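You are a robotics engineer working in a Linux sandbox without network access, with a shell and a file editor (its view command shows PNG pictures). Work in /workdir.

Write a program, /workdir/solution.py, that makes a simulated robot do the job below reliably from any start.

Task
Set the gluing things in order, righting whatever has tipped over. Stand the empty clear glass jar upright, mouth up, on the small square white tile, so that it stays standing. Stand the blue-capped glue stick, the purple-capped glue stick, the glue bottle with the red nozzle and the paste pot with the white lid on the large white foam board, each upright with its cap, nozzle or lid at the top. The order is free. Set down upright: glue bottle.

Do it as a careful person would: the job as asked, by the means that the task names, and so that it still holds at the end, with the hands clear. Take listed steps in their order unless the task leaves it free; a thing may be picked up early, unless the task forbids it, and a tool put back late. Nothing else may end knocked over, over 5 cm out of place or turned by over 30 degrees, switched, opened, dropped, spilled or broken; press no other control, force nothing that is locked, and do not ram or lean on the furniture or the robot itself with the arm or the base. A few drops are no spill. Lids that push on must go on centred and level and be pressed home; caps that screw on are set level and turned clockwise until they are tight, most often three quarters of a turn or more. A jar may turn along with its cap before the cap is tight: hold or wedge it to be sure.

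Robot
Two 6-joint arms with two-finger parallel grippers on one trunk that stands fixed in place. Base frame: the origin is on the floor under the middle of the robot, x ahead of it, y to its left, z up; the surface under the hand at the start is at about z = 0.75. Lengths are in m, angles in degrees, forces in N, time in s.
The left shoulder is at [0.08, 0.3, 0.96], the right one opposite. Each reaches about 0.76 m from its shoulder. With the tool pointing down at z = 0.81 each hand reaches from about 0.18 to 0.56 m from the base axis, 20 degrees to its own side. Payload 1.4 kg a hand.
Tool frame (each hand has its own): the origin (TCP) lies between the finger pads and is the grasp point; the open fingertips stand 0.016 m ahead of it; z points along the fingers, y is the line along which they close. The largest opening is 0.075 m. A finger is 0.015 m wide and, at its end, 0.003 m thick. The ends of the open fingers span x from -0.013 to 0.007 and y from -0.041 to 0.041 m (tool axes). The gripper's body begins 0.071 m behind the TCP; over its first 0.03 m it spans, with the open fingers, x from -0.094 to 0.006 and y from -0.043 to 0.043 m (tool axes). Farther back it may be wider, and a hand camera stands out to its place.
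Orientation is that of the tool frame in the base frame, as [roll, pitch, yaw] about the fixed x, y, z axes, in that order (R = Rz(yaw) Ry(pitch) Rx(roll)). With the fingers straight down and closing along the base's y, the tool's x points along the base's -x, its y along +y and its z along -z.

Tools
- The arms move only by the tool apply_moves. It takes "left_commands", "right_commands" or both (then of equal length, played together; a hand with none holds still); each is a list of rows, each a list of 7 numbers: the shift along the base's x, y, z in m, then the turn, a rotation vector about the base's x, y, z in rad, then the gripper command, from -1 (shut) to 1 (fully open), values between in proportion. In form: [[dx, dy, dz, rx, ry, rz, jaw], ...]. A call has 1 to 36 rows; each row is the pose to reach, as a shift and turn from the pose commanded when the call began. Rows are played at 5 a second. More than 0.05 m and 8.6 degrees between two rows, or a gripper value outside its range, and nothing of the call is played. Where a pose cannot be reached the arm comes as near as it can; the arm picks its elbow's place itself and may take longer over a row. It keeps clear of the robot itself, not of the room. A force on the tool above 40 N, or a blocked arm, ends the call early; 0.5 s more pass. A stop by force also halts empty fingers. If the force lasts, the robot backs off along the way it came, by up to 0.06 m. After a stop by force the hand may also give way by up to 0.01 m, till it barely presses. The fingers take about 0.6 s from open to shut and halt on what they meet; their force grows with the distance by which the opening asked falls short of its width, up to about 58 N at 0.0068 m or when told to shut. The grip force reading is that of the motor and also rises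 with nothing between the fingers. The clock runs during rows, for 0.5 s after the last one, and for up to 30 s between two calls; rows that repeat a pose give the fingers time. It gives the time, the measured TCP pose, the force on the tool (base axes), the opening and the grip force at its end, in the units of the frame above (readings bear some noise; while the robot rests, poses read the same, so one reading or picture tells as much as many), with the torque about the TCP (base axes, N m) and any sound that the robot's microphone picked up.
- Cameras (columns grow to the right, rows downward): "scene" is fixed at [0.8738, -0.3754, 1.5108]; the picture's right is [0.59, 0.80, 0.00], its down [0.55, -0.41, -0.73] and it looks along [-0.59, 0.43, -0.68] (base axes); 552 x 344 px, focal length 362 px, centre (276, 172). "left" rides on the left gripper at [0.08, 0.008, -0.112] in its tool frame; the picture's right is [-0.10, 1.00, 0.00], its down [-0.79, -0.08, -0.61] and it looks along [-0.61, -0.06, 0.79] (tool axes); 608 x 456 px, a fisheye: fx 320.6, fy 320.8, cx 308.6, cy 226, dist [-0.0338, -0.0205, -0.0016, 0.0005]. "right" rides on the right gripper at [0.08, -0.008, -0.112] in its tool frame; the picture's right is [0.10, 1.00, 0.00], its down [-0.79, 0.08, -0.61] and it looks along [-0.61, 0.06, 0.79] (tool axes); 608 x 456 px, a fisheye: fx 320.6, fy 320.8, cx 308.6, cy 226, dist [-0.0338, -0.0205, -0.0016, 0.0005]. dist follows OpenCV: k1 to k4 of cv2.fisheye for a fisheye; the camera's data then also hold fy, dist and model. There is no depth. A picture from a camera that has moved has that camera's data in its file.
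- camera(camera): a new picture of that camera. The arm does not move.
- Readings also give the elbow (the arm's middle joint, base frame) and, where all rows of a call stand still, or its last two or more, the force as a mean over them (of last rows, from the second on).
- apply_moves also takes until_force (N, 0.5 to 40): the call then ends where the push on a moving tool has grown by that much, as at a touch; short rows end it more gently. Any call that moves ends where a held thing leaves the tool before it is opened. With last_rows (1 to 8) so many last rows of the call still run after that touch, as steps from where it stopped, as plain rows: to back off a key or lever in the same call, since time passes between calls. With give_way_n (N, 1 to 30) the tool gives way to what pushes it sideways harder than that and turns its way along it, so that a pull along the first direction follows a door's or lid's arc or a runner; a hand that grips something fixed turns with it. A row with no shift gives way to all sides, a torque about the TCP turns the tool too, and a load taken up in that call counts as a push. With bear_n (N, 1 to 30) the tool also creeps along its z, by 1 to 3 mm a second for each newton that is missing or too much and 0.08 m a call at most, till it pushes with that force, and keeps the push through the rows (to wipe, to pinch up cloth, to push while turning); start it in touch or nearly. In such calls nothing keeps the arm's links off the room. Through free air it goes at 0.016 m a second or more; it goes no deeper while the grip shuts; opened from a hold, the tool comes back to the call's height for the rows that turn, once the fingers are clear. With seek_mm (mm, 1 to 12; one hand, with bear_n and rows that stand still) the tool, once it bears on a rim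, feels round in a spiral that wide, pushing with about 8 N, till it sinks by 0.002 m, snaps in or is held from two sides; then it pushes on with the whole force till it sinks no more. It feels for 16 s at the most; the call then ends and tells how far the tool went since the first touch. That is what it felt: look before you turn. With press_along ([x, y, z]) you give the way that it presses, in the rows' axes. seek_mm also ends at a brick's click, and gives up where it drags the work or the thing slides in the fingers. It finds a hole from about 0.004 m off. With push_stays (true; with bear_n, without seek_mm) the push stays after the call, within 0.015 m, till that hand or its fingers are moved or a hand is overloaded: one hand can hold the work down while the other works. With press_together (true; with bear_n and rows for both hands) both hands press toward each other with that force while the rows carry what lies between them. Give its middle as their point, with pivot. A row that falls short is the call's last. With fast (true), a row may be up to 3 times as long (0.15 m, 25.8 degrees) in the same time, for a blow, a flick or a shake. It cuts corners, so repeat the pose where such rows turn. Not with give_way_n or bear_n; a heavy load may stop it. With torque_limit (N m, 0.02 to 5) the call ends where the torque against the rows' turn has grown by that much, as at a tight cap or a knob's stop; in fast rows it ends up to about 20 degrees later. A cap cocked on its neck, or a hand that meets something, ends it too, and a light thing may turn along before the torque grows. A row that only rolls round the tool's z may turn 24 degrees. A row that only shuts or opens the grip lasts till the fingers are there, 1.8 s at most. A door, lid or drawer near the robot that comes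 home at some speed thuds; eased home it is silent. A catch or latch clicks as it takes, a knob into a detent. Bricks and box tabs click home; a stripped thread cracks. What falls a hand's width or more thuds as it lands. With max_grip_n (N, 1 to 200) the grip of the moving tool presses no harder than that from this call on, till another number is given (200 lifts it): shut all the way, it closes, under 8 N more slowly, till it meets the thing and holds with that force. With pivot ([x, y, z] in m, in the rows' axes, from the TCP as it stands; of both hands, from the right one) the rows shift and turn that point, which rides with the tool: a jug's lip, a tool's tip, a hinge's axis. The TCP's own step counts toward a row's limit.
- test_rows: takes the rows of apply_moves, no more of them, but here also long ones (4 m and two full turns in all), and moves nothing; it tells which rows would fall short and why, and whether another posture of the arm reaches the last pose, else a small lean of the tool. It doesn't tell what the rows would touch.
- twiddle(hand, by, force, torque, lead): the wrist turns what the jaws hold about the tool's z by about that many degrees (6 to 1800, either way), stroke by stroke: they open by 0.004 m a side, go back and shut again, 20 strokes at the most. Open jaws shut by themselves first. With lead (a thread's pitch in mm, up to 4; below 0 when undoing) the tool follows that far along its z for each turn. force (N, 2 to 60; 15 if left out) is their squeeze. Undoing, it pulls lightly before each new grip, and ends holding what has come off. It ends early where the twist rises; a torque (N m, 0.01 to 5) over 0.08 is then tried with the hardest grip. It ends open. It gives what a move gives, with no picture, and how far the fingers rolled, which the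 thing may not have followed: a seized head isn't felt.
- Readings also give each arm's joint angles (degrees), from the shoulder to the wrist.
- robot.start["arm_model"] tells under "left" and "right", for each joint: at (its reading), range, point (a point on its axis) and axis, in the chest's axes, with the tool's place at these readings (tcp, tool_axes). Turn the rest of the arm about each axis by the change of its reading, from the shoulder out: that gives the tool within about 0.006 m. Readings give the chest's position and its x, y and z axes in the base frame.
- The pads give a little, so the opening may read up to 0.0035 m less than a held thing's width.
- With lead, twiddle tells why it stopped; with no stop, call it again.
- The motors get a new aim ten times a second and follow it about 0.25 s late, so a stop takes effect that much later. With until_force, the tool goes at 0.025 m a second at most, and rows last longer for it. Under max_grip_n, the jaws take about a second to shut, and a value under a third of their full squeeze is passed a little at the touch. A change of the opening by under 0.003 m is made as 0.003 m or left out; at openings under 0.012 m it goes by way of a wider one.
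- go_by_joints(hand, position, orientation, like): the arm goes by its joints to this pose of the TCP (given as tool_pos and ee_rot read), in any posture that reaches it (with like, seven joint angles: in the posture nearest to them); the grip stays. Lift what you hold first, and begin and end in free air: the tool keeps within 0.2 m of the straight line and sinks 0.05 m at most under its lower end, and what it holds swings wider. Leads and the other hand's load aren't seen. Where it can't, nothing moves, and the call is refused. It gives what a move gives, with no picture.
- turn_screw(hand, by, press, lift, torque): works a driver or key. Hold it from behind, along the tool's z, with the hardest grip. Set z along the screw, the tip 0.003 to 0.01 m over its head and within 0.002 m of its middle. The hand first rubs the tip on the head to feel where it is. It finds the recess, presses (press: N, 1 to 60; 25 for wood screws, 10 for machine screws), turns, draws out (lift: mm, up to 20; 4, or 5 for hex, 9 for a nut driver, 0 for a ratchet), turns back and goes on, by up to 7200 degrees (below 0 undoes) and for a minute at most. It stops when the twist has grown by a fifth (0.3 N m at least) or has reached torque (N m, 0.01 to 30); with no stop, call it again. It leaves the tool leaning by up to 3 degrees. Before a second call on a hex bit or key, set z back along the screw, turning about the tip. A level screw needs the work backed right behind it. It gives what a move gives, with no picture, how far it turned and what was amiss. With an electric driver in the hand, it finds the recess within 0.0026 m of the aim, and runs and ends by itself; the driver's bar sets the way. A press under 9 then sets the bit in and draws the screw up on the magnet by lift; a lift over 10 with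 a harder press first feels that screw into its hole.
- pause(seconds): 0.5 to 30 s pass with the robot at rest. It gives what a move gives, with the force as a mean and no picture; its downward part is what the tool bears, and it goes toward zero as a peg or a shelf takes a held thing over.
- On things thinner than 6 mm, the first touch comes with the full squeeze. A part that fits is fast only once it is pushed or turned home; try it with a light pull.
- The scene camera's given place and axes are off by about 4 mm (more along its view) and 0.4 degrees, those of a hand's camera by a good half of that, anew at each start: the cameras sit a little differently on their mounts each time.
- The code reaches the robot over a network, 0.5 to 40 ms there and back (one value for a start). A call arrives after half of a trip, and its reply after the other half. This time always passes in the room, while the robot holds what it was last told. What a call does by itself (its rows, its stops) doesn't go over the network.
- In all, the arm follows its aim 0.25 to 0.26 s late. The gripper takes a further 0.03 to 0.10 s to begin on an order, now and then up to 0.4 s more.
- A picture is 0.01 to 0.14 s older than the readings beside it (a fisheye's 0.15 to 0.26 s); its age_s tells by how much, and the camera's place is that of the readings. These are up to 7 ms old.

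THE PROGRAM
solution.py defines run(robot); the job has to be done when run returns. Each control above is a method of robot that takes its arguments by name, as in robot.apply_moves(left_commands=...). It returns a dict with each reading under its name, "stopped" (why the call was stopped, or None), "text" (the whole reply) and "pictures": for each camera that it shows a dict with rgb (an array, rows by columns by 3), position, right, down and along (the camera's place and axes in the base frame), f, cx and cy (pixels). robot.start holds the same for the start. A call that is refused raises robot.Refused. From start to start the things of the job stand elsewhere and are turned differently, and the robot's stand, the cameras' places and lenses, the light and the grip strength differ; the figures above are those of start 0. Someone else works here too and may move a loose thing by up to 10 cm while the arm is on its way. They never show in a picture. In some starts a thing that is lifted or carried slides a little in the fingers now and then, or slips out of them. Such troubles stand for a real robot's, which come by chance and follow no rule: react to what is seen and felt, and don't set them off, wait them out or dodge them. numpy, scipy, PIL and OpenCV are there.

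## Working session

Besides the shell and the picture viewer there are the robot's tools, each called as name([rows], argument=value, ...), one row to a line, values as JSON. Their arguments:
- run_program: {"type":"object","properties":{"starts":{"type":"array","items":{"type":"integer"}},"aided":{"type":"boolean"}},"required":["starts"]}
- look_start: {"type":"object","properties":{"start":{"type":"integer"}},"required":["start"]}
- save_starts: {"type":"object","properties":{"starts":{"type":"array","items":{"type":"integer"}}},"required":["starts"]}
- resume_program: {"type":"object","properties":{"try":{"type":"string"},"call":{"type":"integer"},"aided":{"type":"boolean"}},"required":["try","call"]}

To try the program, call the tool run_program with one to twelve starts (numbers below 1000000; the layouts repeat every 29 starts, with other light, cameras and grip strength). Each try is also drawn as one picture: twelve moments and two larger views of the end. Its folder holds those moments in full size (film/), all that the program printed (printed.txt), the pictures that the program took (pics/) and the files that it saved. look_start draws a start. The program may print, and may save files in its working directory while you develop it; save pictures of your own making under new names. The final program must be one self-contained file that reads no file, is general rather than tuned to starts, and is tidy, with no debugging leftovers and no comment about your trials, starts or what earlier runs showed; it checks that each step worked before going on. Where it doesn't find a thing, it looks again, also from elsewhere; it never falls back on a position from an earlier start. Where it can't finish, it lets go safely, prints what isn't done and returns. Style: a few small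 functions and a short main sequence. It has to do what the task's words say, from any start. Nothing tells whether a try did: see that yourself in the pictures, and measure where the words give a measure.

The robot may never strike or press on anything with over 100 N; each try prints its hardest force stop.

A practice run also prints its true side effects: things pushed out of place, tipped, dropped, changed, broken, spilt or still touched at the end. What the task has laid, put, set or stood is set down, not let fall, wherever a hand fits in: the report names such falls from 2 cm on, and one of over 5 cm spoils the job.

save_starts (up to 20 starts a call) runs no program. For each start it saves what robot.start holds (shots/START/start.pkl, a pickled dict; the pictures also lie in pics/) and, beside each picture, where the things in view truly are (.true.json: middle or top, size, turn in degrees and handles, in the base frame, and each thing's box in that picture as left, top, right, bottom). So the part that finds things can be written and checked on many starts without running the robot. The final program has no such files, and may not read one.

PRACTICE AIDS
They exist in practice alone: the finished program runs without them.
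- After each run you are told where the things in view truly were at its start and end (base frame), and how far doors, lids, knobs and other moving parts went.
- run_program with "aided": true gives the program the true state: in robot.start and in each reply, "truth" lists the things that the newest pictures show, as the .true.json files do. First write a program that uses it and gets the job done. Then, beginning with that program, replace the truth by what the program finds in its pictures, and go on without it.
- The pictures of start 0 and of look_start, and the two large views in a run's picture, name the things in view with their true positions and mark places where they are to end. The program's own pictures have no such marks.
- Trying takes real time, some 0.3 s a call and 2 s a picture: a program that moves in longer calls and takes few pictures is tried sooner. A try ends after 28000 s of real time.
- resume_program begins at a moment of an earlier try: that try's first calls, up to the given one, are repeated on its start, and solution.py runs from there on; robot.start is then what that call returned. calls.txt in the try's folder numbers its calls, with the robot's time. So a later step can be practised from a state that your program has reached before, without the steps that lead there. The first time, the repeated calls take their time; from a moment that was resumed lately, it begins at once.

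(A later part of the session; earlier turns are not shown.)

run_program(starts=[1,6,5,0,7,10], aided=true)

```text
start 1: the program ran to its end; ended at 1051 s after 548 calls; force stops 0; side effects: water jar broken; picture: runs/012_start1/film.png
truly, at the start (base frame, m): rinsing jar middle [0.591, 0.31, 0.782], turned -89.0 degrees; drip tile middle [0.415, 0.205, 0.753], turned 69.0 degrees; white glue bottle middle [0.558, 0.082, 0.837], turned 168.0 degrees; foam base board top [0.43, -0.111, 0.755], turned -90.0 degrees; glue stick middle [0.58, -0.151, 0.791], turned -90.0 degrees; glue stick middle [0.6, -0.061, 0.791], turned -90.0 degrees; paste pot middle [0.44, 0.089, 0.775], turned -90.0 degrees; foam base board middle [0.43, -0.111, 0.752], turned -90.0 degrees; glue stick cap middle [0.58, -0.151, 0.822], turned -90.0 degrees; blue glue stick knob middle [0.58, -0.151, 0.756], turned to -0.0 degrees (shut 0.0, open 720.0); paper swim ring middle [0.63, -0.335, 0.75], its own corners [[0.619, -0.324, 0.75], [0.619, -0.346, 0.75], [0.641, -0.346, 0.75], [0.641, -0.324, 0.75]], 100% lying open; paper swim ring middle [0.635, -0.265, 0.75], its own corners [[0.624, -0.254, 0.75], [0.624, -0.276, 0.75], [0.646, -0.276, 0.75], [0.646, -0.254, 0.75]], 100% lying open; paint pot lid middle [0.48, 0.309, 0.797], turned -90.0 degrees; paint pot middle [0.48, 0.309, 0.775], turned -90.0 degrees; glue stick cap middle [0.6, -0.061, 0.822], turned -90.0 degrees; wooden parasol stand middle [0.7, -0.295, 0.763], turned -90.0 degrees
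truly, at the end (base frame, m): rinsing jar middle [8.214, -0.947, -60.042], turned -2.0 degrees; drip tile middle [0.398, 0.216, 0.753], turned 61.0 degrees; white glue bottle middle [0.433, -0.036, 0.842], turned 93.0 degrees; foam base board top [0.431, -0.111, 0.755], turned -90.0 degrees; glue stick middle [0.468, -0.187, 0.796], turned -135.0 degrees; glue stick middle [0.476, -0.07, 0.796], turned -91.0 degrees; paste pot middle [0.402, -0.112, 0.78], turned -83.0 degrees; paint pot lid middle [0.48, 0.309, 0.797], turned -90.0 degrees; paint pot middle [0.48, 0.309, 0.775], turned -90.0 degrees
truly, parts that move: blue glue stick knob turns from 0 (shut) to 720 (open) degrees: -0 at the start, -0 to -0 on the way, -0 at the end; purple glue stick knob turns from 0 (shut) to 720 (open) degrees: -0 at the start, -0 to -0 on the way, -0 at the end; black binder clip jaw turns from 0 (shut) to 38 (open) degrees: -0 at the start, -0 to -0 on the way, -0 at the end; black binder clip upper wire turns from 0 (shut) to 160 (open) degrees: -0 at the start, -0 to -0 on the way, -0 at the end; black binder clip lower wire turns from 0 (shut) to 160 (open) degrees: -0 at the start, -0 to -0 on the way, -0 at the end
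Looking again, since stopped in row 17 (right hand): the held thing left the tool; the commanded pose is now the measured one.
Looking again, since stopped in row 6 (left hand): the held thing left the tool; the commanded pose is now the measured one.
The jar was not found.
The jar was not found.
Not done: jar

start 6: the program ran to its end; ended at 722 s after 371 calls; force stops 0; side effects: none; picture: runs/012_start6/film.png
truly, at the start (base frame, m): rinsing jar middle [0.541, 0.225, 0.782], turned -89.0 degrees; drip tile middle [0.336, 0.221, 0.753], turned 89.0 degrees; white glue bottle middle [0.466, 0.008, 0.837], turned -53.0 degrees; foam base board top [0.38, -0.196, 0.755], turned -90.0 degrees; glue stick middle [0.53, -0.236, 0.791], turned -90.0 degrees; glue stick middle [0.55, -0.146, 0.791], turned -90.0 degrees; paste pot middle [0.39, 0.004, 0.775], turned -90.0 degrees; paint pot lid middle [0.43, 0.224, 0.797], turned -90.0 degrees; paint pot middle [0.43, 0.224, 0.775], turned -90.0 degrees; glue stick cap middle [0.53, -0.236, 0.822], turned -90.0 degrees; foam base board middle [0.38, -0.196, 0.752], turned -90.0 degrees; blue glue stick knob middle [0.53, -0.236, 0.756], turned to -0.0 degrees (shut 0.0, open 720.0); glue stick cap middle [0.55, -0.146, 0.822], turned -90.0 degrees; paper swim ring middle [0.58, -0.285, 0.75], its own corners [[0.569, -0.274, 0.75], [0.569, -0.296, 0.75], [0.591, -0.296, 0.75], [0.591, -0.274, 0.75]], 100% lying open; paper swim ring middle [0.585, -0.215, 0.75], its own corners [[0.574, -0.204, 0.75], [0.574, -0.226, 0.75], [0.596, -0.226, 0.75], [0.596, -0.204, 0.75]], 100% lying open; wooden parasol stand middle [0.65, -0.245, 0.763], turned -90.0 degrees
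truly, at the end (base frame, m): rinsing jar middle [0.336, 0.214, 0.8], turned -161.0 degrees; drip tile middle [0.336, 0.221, 0.753], turned 89.0 degrees; white glue bottle middle [0.383, -0.127, 0.842], turned -61.0 degrees; foam base board top [0.381, -0.196, 0.755], turned -90.0 degrees; glue stick middle [0.417, -0.27, 0.796], turned -93.0 degrees; glue stick middle [0.417, -0.2, 0.796], turned -90.0 degrees; paste pot middle [0.345, -0.208, 0.78], turned -91.0 degrees; glue stick cap middle [0.417, -0.27, 0.827], turned -93.0 degrees; blue glue stick knob middle [0.417, -0.27, 0.761], turned to 0.0 degrees (shut 0.0, open 720.0); paste pot lid middle [0.345, -0.208, 0.802], turned -91.0 degrees; paint pot lid middle [0.43, 0.224, 0.797], turned -90.0 degrees; glue stick cap middle [0.417, -0.2, 0.827], turned -90.0 degrees; paint pot middle [0.43, 0.224, 0.775], turned -90.0 degrees
truly, parts that move: blue glue stick knob turns from 0 (shut) to 720 (open) degrees: -0 at the start, -0 to -0 on the way, 0 at the end; hot glue rod slides from 0 (shut) to 45 (open) mm: 0 at the start, 0 to 0 on the way, 0 at the end; purple glue stick knob turns from 0 (shut) to 720 (open) degrees: -0 at the start, -0 to -0 on the way, -0 at the end; black binder clip jaw turns from 0 (shut) to 38 (open) degrees: -0 at the start, -0 to -0 on the way, -0 at the end; black binder clip upper wire turns from 0 (shut) to 160 (open) degrees: -0 at the start, -0 to -0 on the way, -0 at the end; black binder clip lower wire turns from 0 (shut) to 160 (open) degrees: -0 at the start, -0 to -0 on the way, -0 at the end
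Looking again, since stopped in row 5 (right hand): the held thing left the tool; the commanded pose is now the measured one.
All things stand in their places.

start 5: the program ran to its end; ended at 1680 s after 842 calls; force stops 0; side effects: none; picture: runs/012_start5/film.png
truly, at the start (base frame, m): rinsing jar middle [0.715, 0.092, 0.782], turned -134.0 degrees; drip tile middle [0.554, 0.125, 0.753], turned -93.0 degrees; white glue bottle middle [0.497, -0.083, 0.837], turned 17.0 degrees; foam base board top [0.304, -0.092, 0.755], turned -135.0 degrees; glue stick middle [0.382, -0.226, 0.791], turned -135.0 degrees; glue stick middle [0.46, -0.177, 0.791], turned -135.0 degrees; paste pot middle [0.453, 0.042, 0.775], turned -135.0 degrees; glue stick cap middle [0.382, -0.226, 0.822], turned -135.0 degrees; blue glue stick knob middle [0.382, -0.226, 0.756], turned to -0.0 degrees (shut 0.0, open 720.0); glue stick cap middle [0.46, -0.177, 0.822], turned -135.0 degrees; paper swim ring middle [0.524, -0.315, 0.75], its own corners [[0.524, -0.299, 0.75], [0.509, -0.315, 0.75], [0.524, -0.33, 0.75], [0.54, -0.315, 0.75]], 100% lying open; paper air bed middle [0.529, -0.314, 0.75], its own corners [[0.521, -0.299, 0.75], [0.512, -0.317, 0.75], [0.541, -0.33, 0.75], [0.549, -0.313, 0.75]], 100% lying open; paper swim ring middle [0.297, -0.389, 0.75], its own corners [[0.297, -0.373, 0.75], [0.282, -0.389, 0.75], [0.297, -0.404, 0.75], [0.312, -0.389, 0.75]], 100% lying open; purple glue stick knob middle [0.46, -0.177, 0.756], turned to -0.0 degrees (shut 0.0, open 720.0); wooden parasol stand middle [0.322, -0.456, 0.763], turned -135.0 degrees; paper parasol middle [0.556, -0.38, 0.774], turned -120.0 degrees
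truly, at the end (base frame, m): rinsing jar middle [0.556, 0.129, 0.8], turned -52.0 degrees; drip tile middle [0.554, 0.125, 0.753], turned -93.0 degrees; white glue bottle middle [0.351, -0.052, 0.842], turned 11.0 degrees; foam base board top [0.304, -0.092, 0.755], turned -135.0 degrees; glue stick middle [0.275, -0.169, 0.796], turned 166.0 degrees; glue stick middle [0.33, -0.116, 0.796], turned -135.0 degrees; paste pot middle [0.275, -0.062, 0.78], turned -135.0 degrees; hot glue rod middle [0.315, -0.671, 0.868], slid to 0.0 (shut 0.0, open 0.045); glue gun switch middle [0.291, -0.703, 0.889], slid to 0.0 (shut 0.0, open 0.008); hot glue gun middle [0.262, -0.742, 0.818], turned -127.0 degrees; glue gun trigger middle [0.268, -0.733, 0.831], slid to -0.0 (shut 0.0, open 0.01); wooden parasol stand middle [0.322, -0.456, 0.763], turned -135.0 degrees; paper swim ring middle [0.244, -0.435, 0.75], its own corners [[0.244, -0.419, 0.75], [0.229, -0.435, 0.75], [0.244, -0.45, 0.75], [0.259, -0.435, 0.75]], 100% lying open; paper swim ring middle [0.297, -0.389, 0.75], its own corners [[0.297, -0.373, 0.75], [0.282, -0.389, 0.75], [0.297, -0.404, 0.75], [0.312, -0.389, 0.75]], 100% lying open; wiping cloth middle [0.477, -0.625, 0.751], its own corners [[0.479, -0.509, 0.751], [0.368, -0.619, 0.751], [0.474, -0.733, 0.751], [0.585, -0.623, 0.751]], 100% lying open; paste brush middle [0.343, -0.824, 0.754], turned -137.0 degrees
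truly, parts that move: blue glue stick knob turns from 0 (shut) to 720 (open) degrees: -0 at the start, -0 to -0 on the way, -0 at the end; purple glue stick knob turns from 0 (shut) to 720 (open) degrees: -0 at the start, -0 to 0.3 on the way, 0.3 at the end; hot glue rod slides from 0 (shut) to 45 (open) mm: 0 at the start, 0 to 0 on the way, 0 at the end; glue gun switch slides from 0 (shut) to 8 (open) mm: 0 at the start, 0 to 0 on the way, 0 at the end; glue gun trigger slides from 0 (shut) to 10 (open) mm: -0 at the start, -0 to -0 on the way, -0 at the end; black binder clip jaw turns from 0 (shut) to 38 (open) degrees: -0 at the start, -0 to -0 on the way, -0 at the end; black binder clip upper wire turns from 0 (shut) to 160 (open) degrees: -0 at the start, -0 to -0 on the way, -0 at the end; black binder clip lower wire turns from 0 (shut) to 160 (open) degrees: -0 at the start, -0 to -0 on the way, -0 at the end
Looking again, since the purple stick is not where it was expected.
Looking again, since the jar is not where it was expected.
Looking again, since the paste pot is not where it was expected.
Looking again, since the purple stick is not where it was expected.
Looking again, since the paste pot is not where it was expected.
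Looking again, since the hand fell short of its pose.
Looking again, since no hand can get at the purple stick.
Looking again, since the paste pot is not where it was expected.
Looking again, since stopped in row 3 (left hand): the force on the tool changed by as much as was asked; the commanded pose now lies on the row's line, as far along as the tool got.
Looking again, since no hand can get at the purple stick.
Looking again, since the paste pot is not where it was expected.
Looking again, since the hand fell short of its pose.
Looking again, since no hand can get at the purple stick.
Looking again, since the fingers don't hold the paste pot well.
Looking again, since no hand can get at the purple stick.
Looking again, since the hand fell short of its pose.
Not done: purple stick, paste pot

start 0: the program ran to its end; ended at 718 s after 360 calls; force stops 0; side effects: none; picture: runs/012_start0/film.png
truly, at the start (base frame, m): rinsing jar middle [0.541, 0.225, 0.782], turned -89.0 degrees; drip tile middle [0.345, 0.175, 0.753], turned -171.0 degrees; white glue bottle middle [0.5, -0.013, 0.837], turned -85.0 degrees; foam base board top [0.38, -0.196, 0.755], turned -90.0 degrees; glue stick middle [0.53, -0.236, 0.791], turned -90.0 degrees; glue stick middle [0.55, -0.146, 0.791], turned -90.0 degrees; paste pot middle [0.39, 0.004, 0.775], turned -90.0 degrees; paint pot lid middle [0.43, 0.224, 0.797], turned -90.0 degrees; paint pot middle [0.43, 0.224, 0.775], turned -90.0 degrees; glue stick cap middle [0.53, -0.236, 0.822], turned -90.0 degrees; foam base board middle [0.38, -0.196, 0.752], turned -90.0 degrees; blue glue stick knob middle [0.53, -0.236, 0.756], turned to -0.0 degrees (shut 0.0, open 720.0); glue stick cap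 middle [0.55, -0.146, 0.822], turned -90.0 degrees; paper swim ring middle [0.58, -0.285, 0.75], its own corners [[0.569, -0.274, 0.75], [0.569, -0.296, 0.75], [0.591, -0.296, 0.75], [0.591, -0.274, 0.75]], 100% lying open; paper swim ring middle [0.585, -0.215, 0.75], its own corners [[0.574, -0.204, 0.75], [0.574, -0.226, 0.75], [0.596, -0.226, 0.75], [0.596, -0.204, 0.75]], 100% lying open; wooden parasol stand middle [0.65, -0.245, 0.763], turned -90.0 degrees
truly, at the end (base frame, m): rinsing jar middle [0.345, 0.178, 0.8], turned -17.0 degrees; drip tile middle [0.345, 0.175, 0.753], turned -171.0 degrees; white glue bottle middle [0.378, -0.129, 0.842], turned -32.0 degrees; foam base board top [0.381, -0.196, 0.755], turned -90.0 degrees; glue stick middle [0.417, -0.271, 0.796], turned -90.0 degrees; glue stick middle [0.418, -0.201, 0.796], turned -75.0 degrees; paste pot middle [0.344, -0.209, 0.78], turned -90.0 degrees; glue stick cap middle [0.417, -0.271, 0.827], turned -90.0 degrees; blue glue stick knob middle [0.417, -0.271, 0.761], turned to -0.0 degrees (shut 0.0, open 720.0); paste pot lid middle [0.344, -0.209, 0.802], turned -90.0 degrees; paint pot lid middle [0.43, 0.224, 0.797], turned -90.0 degrees; glue stick cap middle [0.418, -0.201, 0.827], turned -75.0 degrees; paint pot middle [0.43, 0.224, 0.775], turned -90.0 degrees
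truly, parts that move: blue glue stick knob turns from 0 (shut) to 720 (open) degrees: -0 at the start, -0 to -0 on the way, -0 at the end; hot glue rod slides from 0 (shut) to 45 (open) mm: 0 at the start, 0 to 0 on the way, 0 at the end; purple glue stick knob turns from 0 (shut) to 720 (open) degrees: -0 at the start, -0 to -0 on the way, -0 at the end; black binder clip jaw turns from 0 (shut) to 38 (open) degrees: -0 at the start, -0 to -0 on the way, -0 at the end; black binder clip upper wire turns from 0 (shut) to 160 (open) degrees: -0 at the start, -0 to -0 on the way, -0 at the end; black binder clip lower wire turns from 0 (shut) to 160 (open) degrees: -0 at the start, -0 to -0 on the way, -0 at the end
Looking again, since stopped in row 7 (right hand): the force on the tool changed by as much as was asked; the commanded pose now lies on the row's line, as far along as the tool got.
All things stand in their places.

start 7: the program ran to its end; ended at 757 s after 366 calls; force stops 0; side effects: none; picture: runs/012_start7/film.png
truly, at the start (base frame, m): rinsing jar middle [0.491, 0.288, 0.782], turned -89.0 degrees; drip tile middle [0.274, 0.25, 0.753], turned -19.0 degrees; white glue bottle middle [0.423, 0.06, 0.837], turned -130.0 degrees; foam base board top [0.33, -0.133, 0.755], turned -90.0 degrees; glue stick middle [0.48, -0.173, 0.791], turned -90.0 degrees; glue stick middle [0.5, -0.083, 0.791], turned -90.0 degrees; paste pot middle [0.34, 0.067, 0.775], turned -90.0 degrees; paint pot lid middle [0.38, 0.287, 0.797], turned -90.0 degrees; paint pot middle [0.38, 0.287, 0.775], turned -90.0 degrees; glue stick cap middle [0.48, -0.173, 0.822], turned -90.0 degrees; paper swim ring middle [0.53, -0.335, 0.75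], its own corners [[0.519, -0.324, 0.75], [0.519, -0.346, 0.75], [0.541, -0.346, 0.75], [0.541, -0.324, 0.75]], 100% lying open; paper swim ring middle [0.535, -0.265, 0.75], its own corners [[0.524, -0.254, 0.75], [0.524, -0.276, 0.75], [0.546, -0.276, 0.75], [0.546, -0.254, 0.75]], 100% lying open; blue glue stick knob middle [0.48, -0.173, 0.756], turned to -0.0 degrees (shut 0.0, open 720.0); foam base board middle [0.33, -0.133, 0.752], turned -90.0 degrees; wooden parasol stand middle [0.6, -0.295, 0.763], turned -90.0 degrees; glue stick cap middle [0.5, -0.083, 0.822], turned -90.0 degrees
truly, at the end (base frame, m): rinsing jar middle [0.273, 0.252, 0.8], turned -4.0 degrees; drip tile middle [0.274, 0.25, 0.753], turned -19.0 degrees; white glue bottle middle [0.329, -0.065, 0.842], turned -162.0 degrees; foam base board top [0.331, -0.133, 0.755], turned -90.0 degrees; glue stick middle [0.365, -0.207, 0.796], turned -75.0 degrees; glue stick middle [0.365, -0.138, 0.796], turned -75.0 degrees; paste pot middle [0.288, -0.171, 0.78], turned -90.0 degrees; paint pot lid middle [0.38, 0.287, 0.797], turned -90.0 degrees; paint pot middle [0.38, 0.287, 0.775], turned -90.0 degrees; glue stick cap middle [0.365, -0.207, 0.827], turned -75.0 degrees; craft paper sheet middle [0.612, 0.535, 0.75], its own corners [[0.511, 0.614, 0.75], [0.503, 0.467, 0.75], [0.713, 0.456, 0.75], [0.721, 0.603, 0.75]], 100% lying open
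truly, parts that move: blue glue stick knob turns from 0 (shut) to 720 (open) degrees: -0 at the start, -0 to -0 on the way, -0 at the end; purple glue stick knob turns from 0 (shut) to 720 (open) degrees: -0 at the start, -0 to 0.2 on the way, 0.2 at the end; black binder clip jaw turns from 0 (shut) to 38 (open) degrees: -0 at the start, -0 to -0 on the way, -0 at the end; black binder clip upper wire turns from 0 (shut) to 160 (open) degrees: -0 at the start, -0 to -0 on the way, -0 at the end; black binder clip lower wire turns from 0 (shut) to 160 (open) degrees: -0 at the start, -0 to -0 on the way, -0 at the end
Looking again, since the paste pot is not where it was expected.
All things stand in their places.

start 10: the program ran to its end; ended at 1432 s after 711 calls; force stops 1, the hardest at 40 N; side effects: none; picture: runs/012_start10/film.png
truly, at the start (base frame, m): rinsing jar middle [0.541, 0.351, 0.782], turned -89.0 degrees; drip tile middle [0.389, 0.256, 0.753], turned 77.0 degrees; white glue bottle middle [0.504, 0.1, 0.837], turned 129.0 degrees; foam base board top [0.38, -0.07, 0.755], turned -90.0 degrees; glue stick middle [0.53, -0.11, 0.791], turned -90.0 degrees; glue stick middle [0.55, -0.02, 0.791], turned -90.0 degrees; paste pot middle [0.39, 0.13, 0.775], turned -90.0 degrees; paper swim ring middle [0.58, -0.285, 0.75], its own corners [[0.569, -0.274, 0.75], [0.569, -0.296, 0.75], [0.591, -0.296, 0.75], [0.591, -0.274, 0.75]], 100% lying open; glue stick cap middle [0.53, -0.11, 0.822], turned -90.0 degrees; paper swim ring middle [0.585, -0.215, 0.75], its own corners [[0.574, -0.204, 0.75], [0.574, -0.226, 0.75], [0.596, -0.226, 0.75], [0.596, -0.204, 0.75]], 100% lying open; blue glue stick knob middle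 [0.53, -0.11, 0.756], turned to -0.0 degrees (shut 0.0, open 720.0); foam base board middle [0.38, -0.07, 0.752], turned -90.0 degrees; paint pot lid middle [0.43, 0.35, 0.797], turned -90.0 degrees; wooden parasol stand middle [0.65, -0.245, 0.763], turned -90.0 degrees; paint pot middle [0.43, 0.35, 0.775], turned -90.0 degrees; glue stick cap middle [0.55, -0.02, 0.822], turned -90.0 degrees
truly, at the end (base frame, m): rinsing jar middle [0.386, 0.256, 0.8], turned 32.0 degrees; drip tile middle [0.389, 0.256, 0.753], turned 77.0 degrees; white glue bottle middle [0.377, -0.003, 0.842], turned 153.0 degrees; glue stick middle [0.415, -0.143, 0.796], turned -90.0 degrees; glue stick middle [0.416, -0.074, 0.796], turned -27.0 degrees; paste pot middle [0.348, -0.078, 0.78], turned -105.0 degrees; paint pot lid middle [0.43, 0.35, 0.797], turned -90.0 degrees; paint pot middle [0.43, 0.35, 0.775], turned -90.0 degrees
truly, parts that move: blue glue stick knob turns from 0 (shut) to 720 (open) degrees: -0 at the start, -0 to -0 on the way, 0 at the end; purple glue stick knob turns from 0 (shut) to 720 (open) degrees: -0 at the start, -0 to 0.1 on the way, 0.1 at the end; black binder clip jaw turns from 0 (shut) to 38 (open) degrees: -0 at the start, -0 to -0 on the way, -0 at the end; black binder clip upper wire turns from 0 (shut) to 160 (open) degrees: -0 at the start, -0 to -0 on the way, -0 at the end; black binder clip lower wire turns from 0 (shut) to 160 (open) degrees: -0 at the start, -0 to -0 on the way, -0 at the end; desk lamp switch turns from -12 (shut) to 12 (open) degrees: 12 at the start, 12 to 12 on the way, 12 at the end
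Looking again, since stopped in row 6 (left hand): the held thing left the tool; the commanded pose is now the measured one.
Looking again, since stopped in row 5 (left hand): the held thing left the tool; the commanded pose is now the measured one.
Looking again, since no hand can get at the purple stick.
Looking again, since the paste pot is not where it was expected.
Looking again, since no hand can get at the purple stick.
Looking again, since the paste pot is not where it was expected.
Looking again, since no hand can get at the purple stick.
Looking again, since no hand can get at the paste pot.
Looking again, since no hand can get at the purple stick.
Looking again, since the paste pot is not where it was expected.
Looking again, since no hand can get at the purple stick.
Looking again, since no hand can get at the paste pot.
Looking again, since no hand can get at the purple stick.
Looking again, since the fingers don't hold the paste pot well.
Not done: purple stick, paste pot
```

```bash
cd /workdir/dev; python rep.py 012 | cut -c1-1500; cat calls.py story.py
```

```text
012_start0 46:blue/R2 82:purp/R2 118:past/L4 158:bott/R2 204:jar/L12 243:jar/R5 [255 STOP stopped in row 7 (right hand): the force on the tool changed by a] [257 TROUBLE stopped in row 7 (right hand): the force on the tool changed b] 282:jar/R5
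   low 175:bott 0.38, 296:jar 0.36
   settles 42, over tol 46, max 11.2
012_start1 46:blue/R2 86:purp/R4 124:past/R4 [143 STOP stopped in row 17 (right hand): the held thing left the tool; the] [153 TROUBLE stopped in row 17 (right hand): the held thing left the tool; ] 180:bott/R3 224:jar/L12 277:jar/L4 328:past/L6 [344 STOP stopped in row 6 (left hand): the held thing left the tool; the c] [364 TROUBLE stopped in row 6 (left hand): the held thing left the tool; th] 424:past/R4
   low 46:mouth 0.3085, 57:blue 0.41, 94:purp 0.29, 135:past 0.42, 180:Spast* 0.89, 228:Sjar 0.35, 233:jar 0.26, 244:mouth 0.3512, 280:Sjar 0.54, 290:jar 0.27, 290:mouth 0.1415, 328:jar 0.33, 380:Sbott 0.54, 380:Sjar* 0.28, 380:Sjar 0.29, 402:Sjar* 0.16, 402:Sjar 0.25, 424:Sjar* 0.26, 424:Sjar 0.26, 466:past 0.34, 504:Sjar 0.22, 526:Sjar 0.32, 548:Sjar 0.26
   held 251:jar 0mm 0.34/0.24, 315:jar 0mm 0.37/0.27
   settles 53, over tol 63, max 14.9
012_start10 47:blue/R2 81:purp/R2 122:past/R4 164:bott/R2 203:jar/L12 [220 STOP stopped in row 6 (left hand): the held thing left the tool; the c] [230 STOP stopped in row 1 (left hand): the force on the tool passed its li] [231 TROUBLE stopped in row 6 (left hand): the held thing left the tool; th] 290:jar/L11 335:jar/L5 [350 STOP stopped in row 5 (left hand): the held thing left the tool; the c] [360 TROUBLE stopped in row 5 (left hand): the held thing left the tool; th] 378:purp/L3015 [378 TROUBLE no hand can get at the purple stick] 399:past/L17 [406 TROUBLE the paste pot is not where it was expected] 419:purp/L3015 [419 TROUBLE no hand can get at the purple stick] 440:past/L17 [452 TROUBLE the paste pot is not where it was expected] 465:purp/L3015 [465 TROUBLE no hand can get at the purple stick] 477:past/L1426 [477 TROUBLE no hand can get at the paste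 pot] 489:jar/L2 527:purp/L3015 [527 TROUBLE no hand can get at the purple stick] 549:past/L17 [563 TROUBLE the paste pot is not where it was expected] 576:purp/L3015 [576 TROUBLE no hand can get at the purple stick] 588:past/L1432 [588 TROUBLE no hand can get at the paste pot] 622:purp/L3015 [622 TROUBLE no hand can get at the purple stick] 643:past/L19 [661 TROUBLE the fingers don't hold the paste pot well]
   low 178:bott 0.37, 216:mouth 0.3897, 246:Sblue 0.54, 246:Spurp 0.25, 246:Spurp 0.27, 268:Spast* 0.32, 268:Spast 0.35, 293:Sjar* 0.73, 378:Sblue 0.42, 378:Spurp 0.25, 378:Spurp 0.46, 378:Spast* 0.24, 378:Spast 0.42, 378:Sjar* 0.69, 399:Spurp 0.39, 399:Spast* 0.49, 402:Spast 0.44, 404:past 0.24, 419:Sbott 0.52, 419:Spast 0.39, 443:Spast 0.46, 445:past 0.21, 450:past 0.10, 465:Sblue 0.53, 465:Spast* 0.43, 477:Spast* 0.41, 489:Sbott 0.52, 489:Spurp 0.50, 489:Spast 0.41, 549:Sbott 0.54, 549:Spurp 0.53, 549:Spast* 0.47, 552:Spast 0.43, 554:past 0.14, 558:past 0.21, 561:past 0.06, 576:Sbott 0.54, 576:Spast* 0.40, 588:Spast* 0.41, 600:Spurp 0.44, 600:Spast* 0.35, 600:Spast 0.34, 643:Sbott 0.50, 643:Sblue 0.53, 643:Spurp 0.54, 643:Spast* 0.47, 646:Spast 0.49, 648:past 0.37, 651:past 0.15, 656:past 0.04, 674:Spast 0.47, 711:Spast 0.44
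   held 101:purp 3mm 0.69/0.16, 507:jar 22mm 0.32/0.22
   settles 54, over tol 58, max 17.5
012_start5 46:blue/R2 83:purp/R2 [99 TROUBLE the purple stick is not where it was expected] 115:past/L4 152:bott/L2 186:jar/L19 [196 TROUBLE the jar is not where it was expected] 217:past/R5 [224 TROUBLE the paste pot is not where it was expected] 237:purp/R3 [274 TROUBLE the purple stick is not where it was expected] 301:past/R5 [308 TROUBLE the paste pot is not where it was expected] 321:jar/L18 [355 TROUBLE the hand fell short of its pose] 376:purp/R1900 [376 TROUBLE no hand can get at the purple stick] 410:past/R5 [420 TROUBLE the paste pot is not where it was expected] 433:jar/L17 [445 STOP stopped in row 3 (left hand): the force on the tool changed by as] [447 TROUBLE stopped in row 3 (left hand): the force on the tool changed by] 468:purp/R1939 [468 TROUBLE no hand can get at the purple stick] 502:past/R5 [517 TROUBLE the paste pot is not where it was expected] 530:jar/L17 [558 TROUBLE the hand fell short of its pose] 579:purp/R1767 [579 TROUBLE no hand can get at the purple stick] 613:past/R5 [640 TROUBLE the fingers don't hold the paste pot well] 653:jar/L16 697:jar/R4 768:purp/R1766 [768 TROUBLE no hand can get at the purple stick] 804:past/R11 [841 TROUBLE the hand fell short of its pose]
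   low 46:Sjar 0.50, 46:mouth 0.4119, 93:purp 0.41, 97:purp 0.02, 115:mouth 0.1284, 152:past 0.40, 155:Sbott 0.54, 194:jar 0.04, 217:Spast* 0.34, 217:Spast 0.53, 220:Spast 0.39, 222:past 0.22, 237:Spast 0.44, 237:mouth 0.07986, 274:purp 0.14, 301:Spast 0.47, 301:mouth 0.3013, 304:Spast 0.33, 306:past 0.17, 321:Spurp 0.31, 321:Spurp 0.50, 321:Spast 0.46, 321:mouth 0.06926, 338:jar 0.33, 388:Sbott* 0.34, 388:Sbott 0.35, 410:Spast 0.46, 410:mouth 0.1844, 413:Spast* 0.40, 415:past 0.19, 418:past 0.13, 433:Spast 0.44, 433:mouth 0.1037, 444:jar 0.32, 480:Sbott 0.33, 480:Sbott 0.30, 502:Spast 0.43, 502:mouth 0.2636, 505:Spast* 0.39, 507:past 0.19, 510:past 0.14, 515:past 0.06, 530:Spast 0.40, 530:mouth 0.07715, 534:Sjar 0.54, 540:jar 0.38, 544:jar 0.26, 591:Sbott* 0.35, 591:Sbott 0.35, 613:Spast 0.45, 613:mouth 0.3181, 616:Spast* 0.45, 618:past 0.20, 622:past 0.13, 626:past 0.06, 653:Spast 0.42, 653:mouth 0.1465, 664:jar 0.32, 667:jar 0.21, 703:Sjar* 0.58, 705:jar 0.41, 782:Sbott 0.33, 782:Sbott 0.31, 804:Spast* 0.41, 804:Sjar 0.40, 807:Spast* 0.34, 809:past 0.09, 812:past 0.11, 820:past 0.11
   held 732:jar 0mm 0.27/0.17, 745:jar 22mm 0.14/-0.06
   settles 61, over tol 102, max 30.2
012_start6 46:blue/R2 85:purp/R2 124:past/L4 167:bott/R1 [186 STOP stopped in row 5 (right hand): the held thing left the tool; the ] [188 TROUBLE stopped in row 5 (right hand): the held thing left the tool; t] 211:jar/L12 255:jar/L5 299:bott/R1
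   low 182:bott 0.32, 211:Sbott* 0.77, 263:jar 0.42, 266:mouth 0.5959
   held 154:past 4mm 0.54/-0.03
   settles 43, over tol 54, max 12.2
012_start7 46:blue/R2 79:purp/R2 119:past/L4 [131 TROUBLE the paste pot is not where it was expected] 156:bott/L1 193:jar/L12 236:jar/R5 288:past/L5
   low 124:Spast 0.47, 126:past 0.32, 129:past 0.14, 288:jar 0.26, 366:Spast 0.54
   held 217:jar 0mm 0.34/0.24
   settles 42, over tol 47, max 9.6
import sys,pickle,numpy as np
np.set_printoptions(precision=1,suppress=True,linewidth=220)
log=pickle.load(open('/workdir/runs/%s/log.pkl'%sys.argv[1],'rb'))
for i in range(int(sys.argv[2]),int(sys.argv[3])+1):
    m,kw,r=log[i]
    if m!='apply_moves': continue
    s='left' if 'left_commands' in kw else 'right'; rows=np.array(kw[s+'_commands'])
    print(i,len(rows),'cmd',rows[-1,:3]*1e3,'at',np.array(r[s+'_tool_pos'])*1e3,'q',np.array(r[s+'_joint angles'])[[0,1,3,4,5,6]],'F',np.array(r[s+'_wrist_force']),'%.4f'%r[s+'_opening'],r['stopped'] or '')
print(log[int(sys.argv[4])][2]['text'][:600]) if len(sys.argv)>4 else 0
"""story.py RUN [from [to]] : trace merged with changes of the truth"""
import sys,pickle,numpy as np
d='/workdir/runs/'+sys.argv[1]; log=pickle.load(open(d+'/log.pkl','rb')); lo=int(sys.argv[2]) if len(sys.argv)>2 else 0; hi=int(sys.argv[3]) if len(sys.argv)>3 else 1e9
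tr={}
for l in open(d+'/trace.txt'):
    i,_,s=l.rstrip().partition(' ')
    if i.isdigit(): tr.setdefault(int(i),[]).append(s)
last={}
for i,(m,kw,r) in enumerate(log):
    for t in r.get('truth') or []:
        n=t['name']
        if n in('rinsing jar','drip tile','white glue bottle','foam base board','glue stick','paste pot','paint pot') and 'centre' in t:
            v=np.r_[t['centre'],t.get('tilt',0)/1e3]; L=last.setdefault(n,[])
            if not any(abs(v-u).max()<0.0009 for u in L):
                if n=='glue stick': L.append(v)
                else: L[:]=[v]
                if lo<=i<=hi and i>0: print(i,'      TRUE',n,t['centre'],'yaw',t['yaw'],'tilt',t.get('tilt'),'foot',t['foot_top_z'][0])
    if lo<=i<=hi:
        for s in tr.get(i,[]): print(i,s[:175])
```

View /workdir/runs/012_start1/film.png

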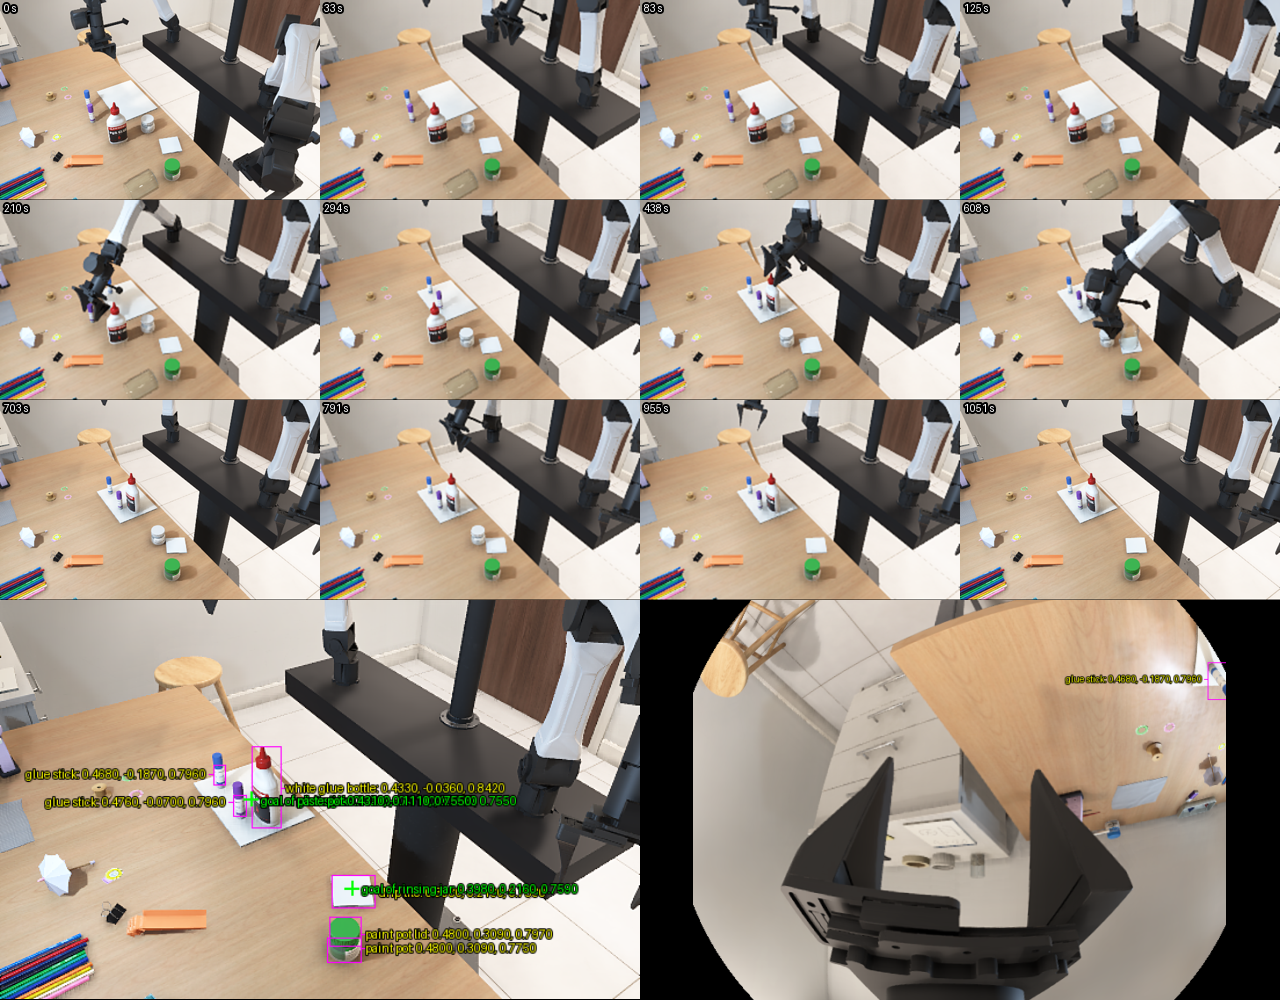

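```bash
cd /workdir/dev; python story.py 012_start1 138 156 | grep -v 'settle\|search'; python calls.py 012_start1 139 153;  python story.py 012_start1 340 366 | grep -v 'settle\|search'; python calls.py 012_start1 342 364
```

```text
139       TRUE paste pot [0.438, 0.089, 0.797] yaw -90.0 tilt 1 foot 0.771
140       TRUE paste pot [0.44, 0.093, 0.808] yaw -90.0 tilt 0 foot 0.783
141       TRUE paste pot [0.441, 0.093, 0.809] yaw -90.0 tilt 0 foot 0.783
142 slide paste pot 0 0.8476 0.7476 0.1717
142 held paste pot (0.4350 0.0955 0.7892 h-15.0 t0.1 l0) 49.6
143       TRUE paste pot [0.402, -0.048, 0.78] yaw -87.0 tilt 0 foot 0.755
143 STOP stopped in row 17 (right hand): the held thing left the tool; the commanded pose is now the measured one
144       TRUE glue stick [0.476, -0.07, 0.796] yaw -91.0 tilt 0 foot 0.767
144       TRUE paste pot [0.458, 0.106, 0.775] yaw -102.0 tilt 0 foot 0.75
144       TRUE foam base board [0.431, -0.111, 0.752] yaw -90.0 tilt 0 foot 0.75
145       TRUE paste pot [0.458, 0.108, 0.775] yaw -103.0 tilt 0 foot 0.75
146       TRUE paste pot [0.461, 0.112, 0.775] yaw -103.0 tilt 0 foot 0.75
147       TRUE paste pot [0.462, 0.114, 0.775] yaw -103.0 tilt 0 foot 0.75
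147 lower [1.26 0.81 3.32]
148 lower [-1.81  0.19 -4.1 ]
149       TRUE paste pot [0.463, 0.116, 0.775] yaw -102.0 tilt 0 foot 0.75
149 lower [ 1.64 -0.41 -6.48]
150 lower [ 0.38  1.08 -6.78]
151 lower [ 1.25 -0.01 -7.08]
152       TRUE paste pot [0.477, 0.146, 0.775] yaw -110.0 tilt 0 foot 0.75
153       TRUE paste pot [0.478, 0.148, 0.775] yaw -111.0 tilt 0 foot 0.75
153 TROUBLE stopped in row 17 (right hand): the held thing left the tool; the commanded pose is now the measured one
139 5 cmd [ 1.4  2.  43.8] at [436.9  98.9 810.7] q [ 54.4  59.8  57.5  44.7 129.   61.6] F [-0.2  0.5 -3. ] 0.0496 
140 3 cmd [ 2.1  4.5 11.8] at [439.1 102.5 822.4] q [ 54.4  59.   56.6  45.3 128.9  61.6] F [ 0.3 -0.5 -3.7] 0.0496 
143 23 cmd [ -48.7 -218.9    2.4] at [389.9 -65.2 833. ] q [ 45.   23.1 117.1  14.9 125.2  53.1] F [ 0.7  0.6 -0.8] 0.0298 stopped in row 17 (right hand): the held thing left the tool; the commanded pose is now the measured one
144 18 cmd [ 40.2 166.6 -13.7] at [430.9  98.5 822.3] q [ 55.1  57.6  59.1  45.4 129.6  62.5] F [-4.7 -9.3 -0.7] 0.0000 
145 3 cmd [-0.2  2.4  3.1] at [430.5  99.9 822.8] q [ 55.2  57.6  59.1  45.2 129.6  62.4] F [-3.2 -4.3  0. ] 0.0000 
146 9 cmd [ -1.5  -2.2 -39.1] at [429.5  99.7 789.2] q [ 55.3  60.5  61.3  40.5 129.6  62.6] F [-2.2 -3.8  0.5] 0.0000 
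147 2 cmd [ 1.8 -2.2 -6.9] at [431.8 100.8 786.1] q [ 55.1  60.8  61.7  39.3 129.6  62.6] F [ 0.3 -0.6  2. ] 0.0000 
148 2 cmd [-2.7 -0.3 -5.2] at [428.8 100.2 778.6] q [ 55.3  61.2  62.5  38.3 129.3  62.2] F [-4.3 -7.8  2.3] 0.0000 
149 2 cmd [ 4.8  0.2 -3.1] at [432.2  99.6 776.3] q [ 55.1  61.7  62.2  37.8 129.9  62.4] F [-3.1 -6.1  2.2] 0.0000 
150 2 cmd [-5.8  0.5 -6.8] at [430.9 101.1 776. ] q [ 55.3  61.8  62.3  37.7 129.8  62.2] F [-1.7 -1.5  3.9] 0.0000 
151 2 cmd [ 1.1 -2.4 -3. ] at [431.8 100.  775.7] q [ 55.1  61.7  62.3  37.6 129.8  62.2] F [-0.7  1.8  5.2] 0.0000 
152 5 cmd [0. 0. 0.] at [432.7  95.5 780. ] q [ 55.1  61.5  62.   38.9 130.8  61.9] F [-0.6  0.2  1. ] 0.0750 
153 13 cmd [-46.2  19.1  74.5] at [380.7 112.3 821.2] q [ 60.6  55.4  63.   48.7 130.6  69. ] F [ 0.6 -0.5 -2.8] 0.0750 
341       TRUE paste pot [0.478, 0.147, 0.775] yaw -111.0 tilt 0 foot 0.75
341 grip paste pot 0.0476
344       TRUE rinsing jar [0.418, 0.202, 0.8] yaw -151.0 tilt 0 foot 0.756
344       TRUE paste pot [0.462, 0.155, 0.775] yaw -122.0 tilt 0 foot 0.75
344 STOP stopped in row 6 (left hand): the held thing left the tool; the commanded pose is now the measured one
345       TRUE paste pot [0.46, 0.154, 0.775] yaw -125.0 tilt 0 foot 0.75
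348       TRUE paste pot [0.471, 0.149, 0.78] yaw -124.0 tilt 24 foot 0.745
349       TRUE rinsing jar [0.411, 0.205, 0.8] yaw -155.0 tilt 0 foot 0.756
349       TRUE drip tile [0.407, 0.211, 0.753] yaw 63.0 tilt 0 foot 0.75
349       TRUE paste pot [0.447, 0.157, 0.776] yaw -124.0 tilt 5 foot 0.749
349 lower [-5.11  1.48 17.72]
350       TRUE paste pot [0.446, 0.156, 0.776] yaw -124.0 tilt 5 foot 0.749
350 lower [-3.35  0.27 11.54]
351       TRUE paste pot [0.447, 0.157, 0.776] yaw -124.0 tilt 5 foot 0.749
351 lower [-0.73  1.05  4.99]
352 lower [ 1.1   0.68 -0.14]
353       TRUE paste pot [0.446, 0.156, 0.776] yaw -125.0 tilt 5 foot 0.749
353 lower [ 1.96 -1.76 -5.07]
354       TRUE rinsing jar [0.411, 0.206, 0.8] yaw -155.0 tilt 0 foot 0.756
354 lower [ 2.88 -1.15 -8.88]
355 lower [  3.84  -1.61 -11.54]
356       TRUE paste pot [0.446, 0.156, 0.776] yaw -125.0 tilt 4 foot 0.749
356 lower [  4.05  -1.02 -13.16]
357       TRUE drip tile [0.406, 0.211, 0.753] yaw 63.0 tilt 0 foot 0.75
357 lower [  3.38  -2.17 -14.58]
358       TRUE rinsing jar [0.41, 0.206, 0.8] yaw -155.0 tilt 0 foot 0.756
358       TRUE paste pot [0.445, 0.156, 0.776] yaw -125.0 tilt 4 foot 0.749
358 lower [  4.06  -0.9  -16.34]
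359 lower [  3.04  -1.87 -17.38]
360       TRUE rinsing jar [0.406, 0.209, 0.8] yaw -158.0 tilt 0 foot 0.756
360       TRUE drip tile [0.402, 0.215, 0.753] yaw 60.0 tilt 0 foot 0.75
360       TRUE paste pot [0.439, 0.158, 0.776] yaw -127.0 tilt 4 foot 0.749
360 lower [ -0.42   0.7  -21.28]
361 lower [  0.01  -0.93 -21.52]
362 lower [  0.69   0.13 -21.81]
364       TRUE rinsing jar [0.385, 0.218, 0.801] yaw -156.0 tilt 2 foot 0.755
364       TRUE drip tile [0.398, 0.216, 0.753] yaw 61.0 tilt 0 foot 0.75
364       TRUE paste pot [0.438, 0.16, 0.775] yaw -128.0 tilt 0 foot 0.75
364 TROUBLE stopped in row 6 (left hand): the held thing left the tool; the commanded pose is now the measured one
365       TRUE rinsing jar [8.214, -0.947, -60.042] yaw -2.0 tilt 161 foot -60.096
344 6 cmd [ 1.2 -0.5 52.6] at [486.7 134.6 831.3] q [21.2 33.  98.1 22.  92.   7.6] F [ 0.4 -0.7 -1.1] 0.0281 stopped in row 6 (left hand): the held thing left the tool; the commanded pose is now the measured one
345 2 cmd [-6.1 -0.5 -0.3] at [484.4 134.1 829.4] q [21.6 32.5 99.6 20.5 92.9  8.1] F [1.8 0.3 0.8] 0.0000 
346 3 cmd [-0.6 -0.6  4.3] at [483.4 133.6 830.7] q [21.6 32.2 99.7 20.7 92.7  8.1] F [ 4.6 -1.  -1.1] 0.0000 
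347 3 cmd [1.4 0.2 3.6] at [483.  134.9 834.9] q [21.4 31.6 99.7 21.2 92.3  8.1] F [ 8.4 -3.  -1.8] 0.0000 
348 9 cmd [ -3.3   1.3 -36.7] at [499.9 127.1 825.9] q [ 21.5  33.1 101.2  13.5  92.2   8.2] F [ 0.8 -1.1  4.2] 0.0000 
349 2 cmd [-12.    8.1  -1.4] at [478.4 136.3 812.5] q [ 21.4  33.9 101.2  18.7  92.2   8. ] F [-0.5 -0.7  2.3] 0.0000 
350 2 cmd [ -0.4   0.5 -11.6] at [480.2 135.  806.7] q [ 21.5  34.7 101.6  17.2  92.2   8.1] F [-0.1 -0.1  4.4] 0.0000 
351 2 cmd [ 2.1  0.2 -5.9] at [482.9 135.7 800.6] q [ 21.5  35.6 101.9  15.5  92.8   8.1] F [ 0.4 -1.   4.1] 0.0000 
352 2 cmd [-1.  -1.2 -6.9] at [484.8 135.3 795.8] q [ 21.4  36.4 102.   14.3  92.5   7.9] F [ 0.1 -1.4  3.3] 0.0000 
353 2 cmd [-2.6 -1.5 -6.2] at [485.6 132.8 791.3] q [ 21.5  36.8 102.7  12.6  92.3   8.1] F [ 0.6 -0.6  4.6] 0.0000 
354 2 cmd [-2.9  2.7 -6.3] at [486.6 133.4 787.7] q [ 21.4  37.3 102.9  11.7  92.3   8.2] F [-0.6 -0.8  4.9] 0.0000 
355 2 cmd [-3.4  1.7 -4.8] at [487.6 132.9 785.2] q [ 21.4  37.7 102.9  11.1  92.2   7.9] F [0.4 0.1 7. ] 0.0000 
356 2 cmd [-3.9  2.4 -4.5] at [487.9 133.5 783.6] q [ 21.3  38.  102.8  11.   92.2   8.2] F [ 2.6 -1.5  6.1] 0.0000 
357 2 cmd [-4.7 -0.  -3.8] at [487.2 132.3 782.2] q [ 21.5  38.2 102.9  10.7  92.2   8. ] F [ 1.1 -0.5  6.3] 0.0000 
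358 2 cmd [-2.5  4.3 -3.4] at [487.9 133.6 780.6] q [ 21.3  38.3 103.3   9.9  92.3   8. ] F [ 1.8 -1.6  6.2] 0.0000 
359 2 cmd [-4.9 -1.  -3.5] at [486.9 132.6 779.5] q [ 21.4  38.4 103.2  10.   92.2   8.1] F [0.6 0.3 7.7] 0.0000 
360 2 cmd [-2.3  3.5 -3.3] at [483.7 135.2 775.2] q [ 21.3  38.9 103.3  10.6  92.2   8.1] F [ 0.  -0.3  9.1] 0.0000 
361 2 cmd [ 0.9 -2.7 -3.3] at [484.1 133.5 775. ] q [ 21.5  39.  103.2  10.5  92.3   8.1] F [ 0.7 -1.  10.8] 0.0000 
362 2 cmd [ 0.8  2.9 -2.8] at [484.8 134.6 774.8] q [ 21.3  39.  103.2  10.3  92.3   8.1] F [ 2.4 -1.1 12. ] 0.0000 
363 5 cmd [0. 0. 0.] at [475.1 110.1 777.4] q [ 23.1  38.7 103.2  10.4  88.5   9. ] F [ 0.3 -6.2 13. ] 0.0743 
364 13 cmd [-25.2  12.6  78.4] at [418.8 163.4 809. ] q [ 20.8  27.8 110.3  24.   91.8   7.4] F [ 3.5 -1.1 -1.6] 0.0750 
```

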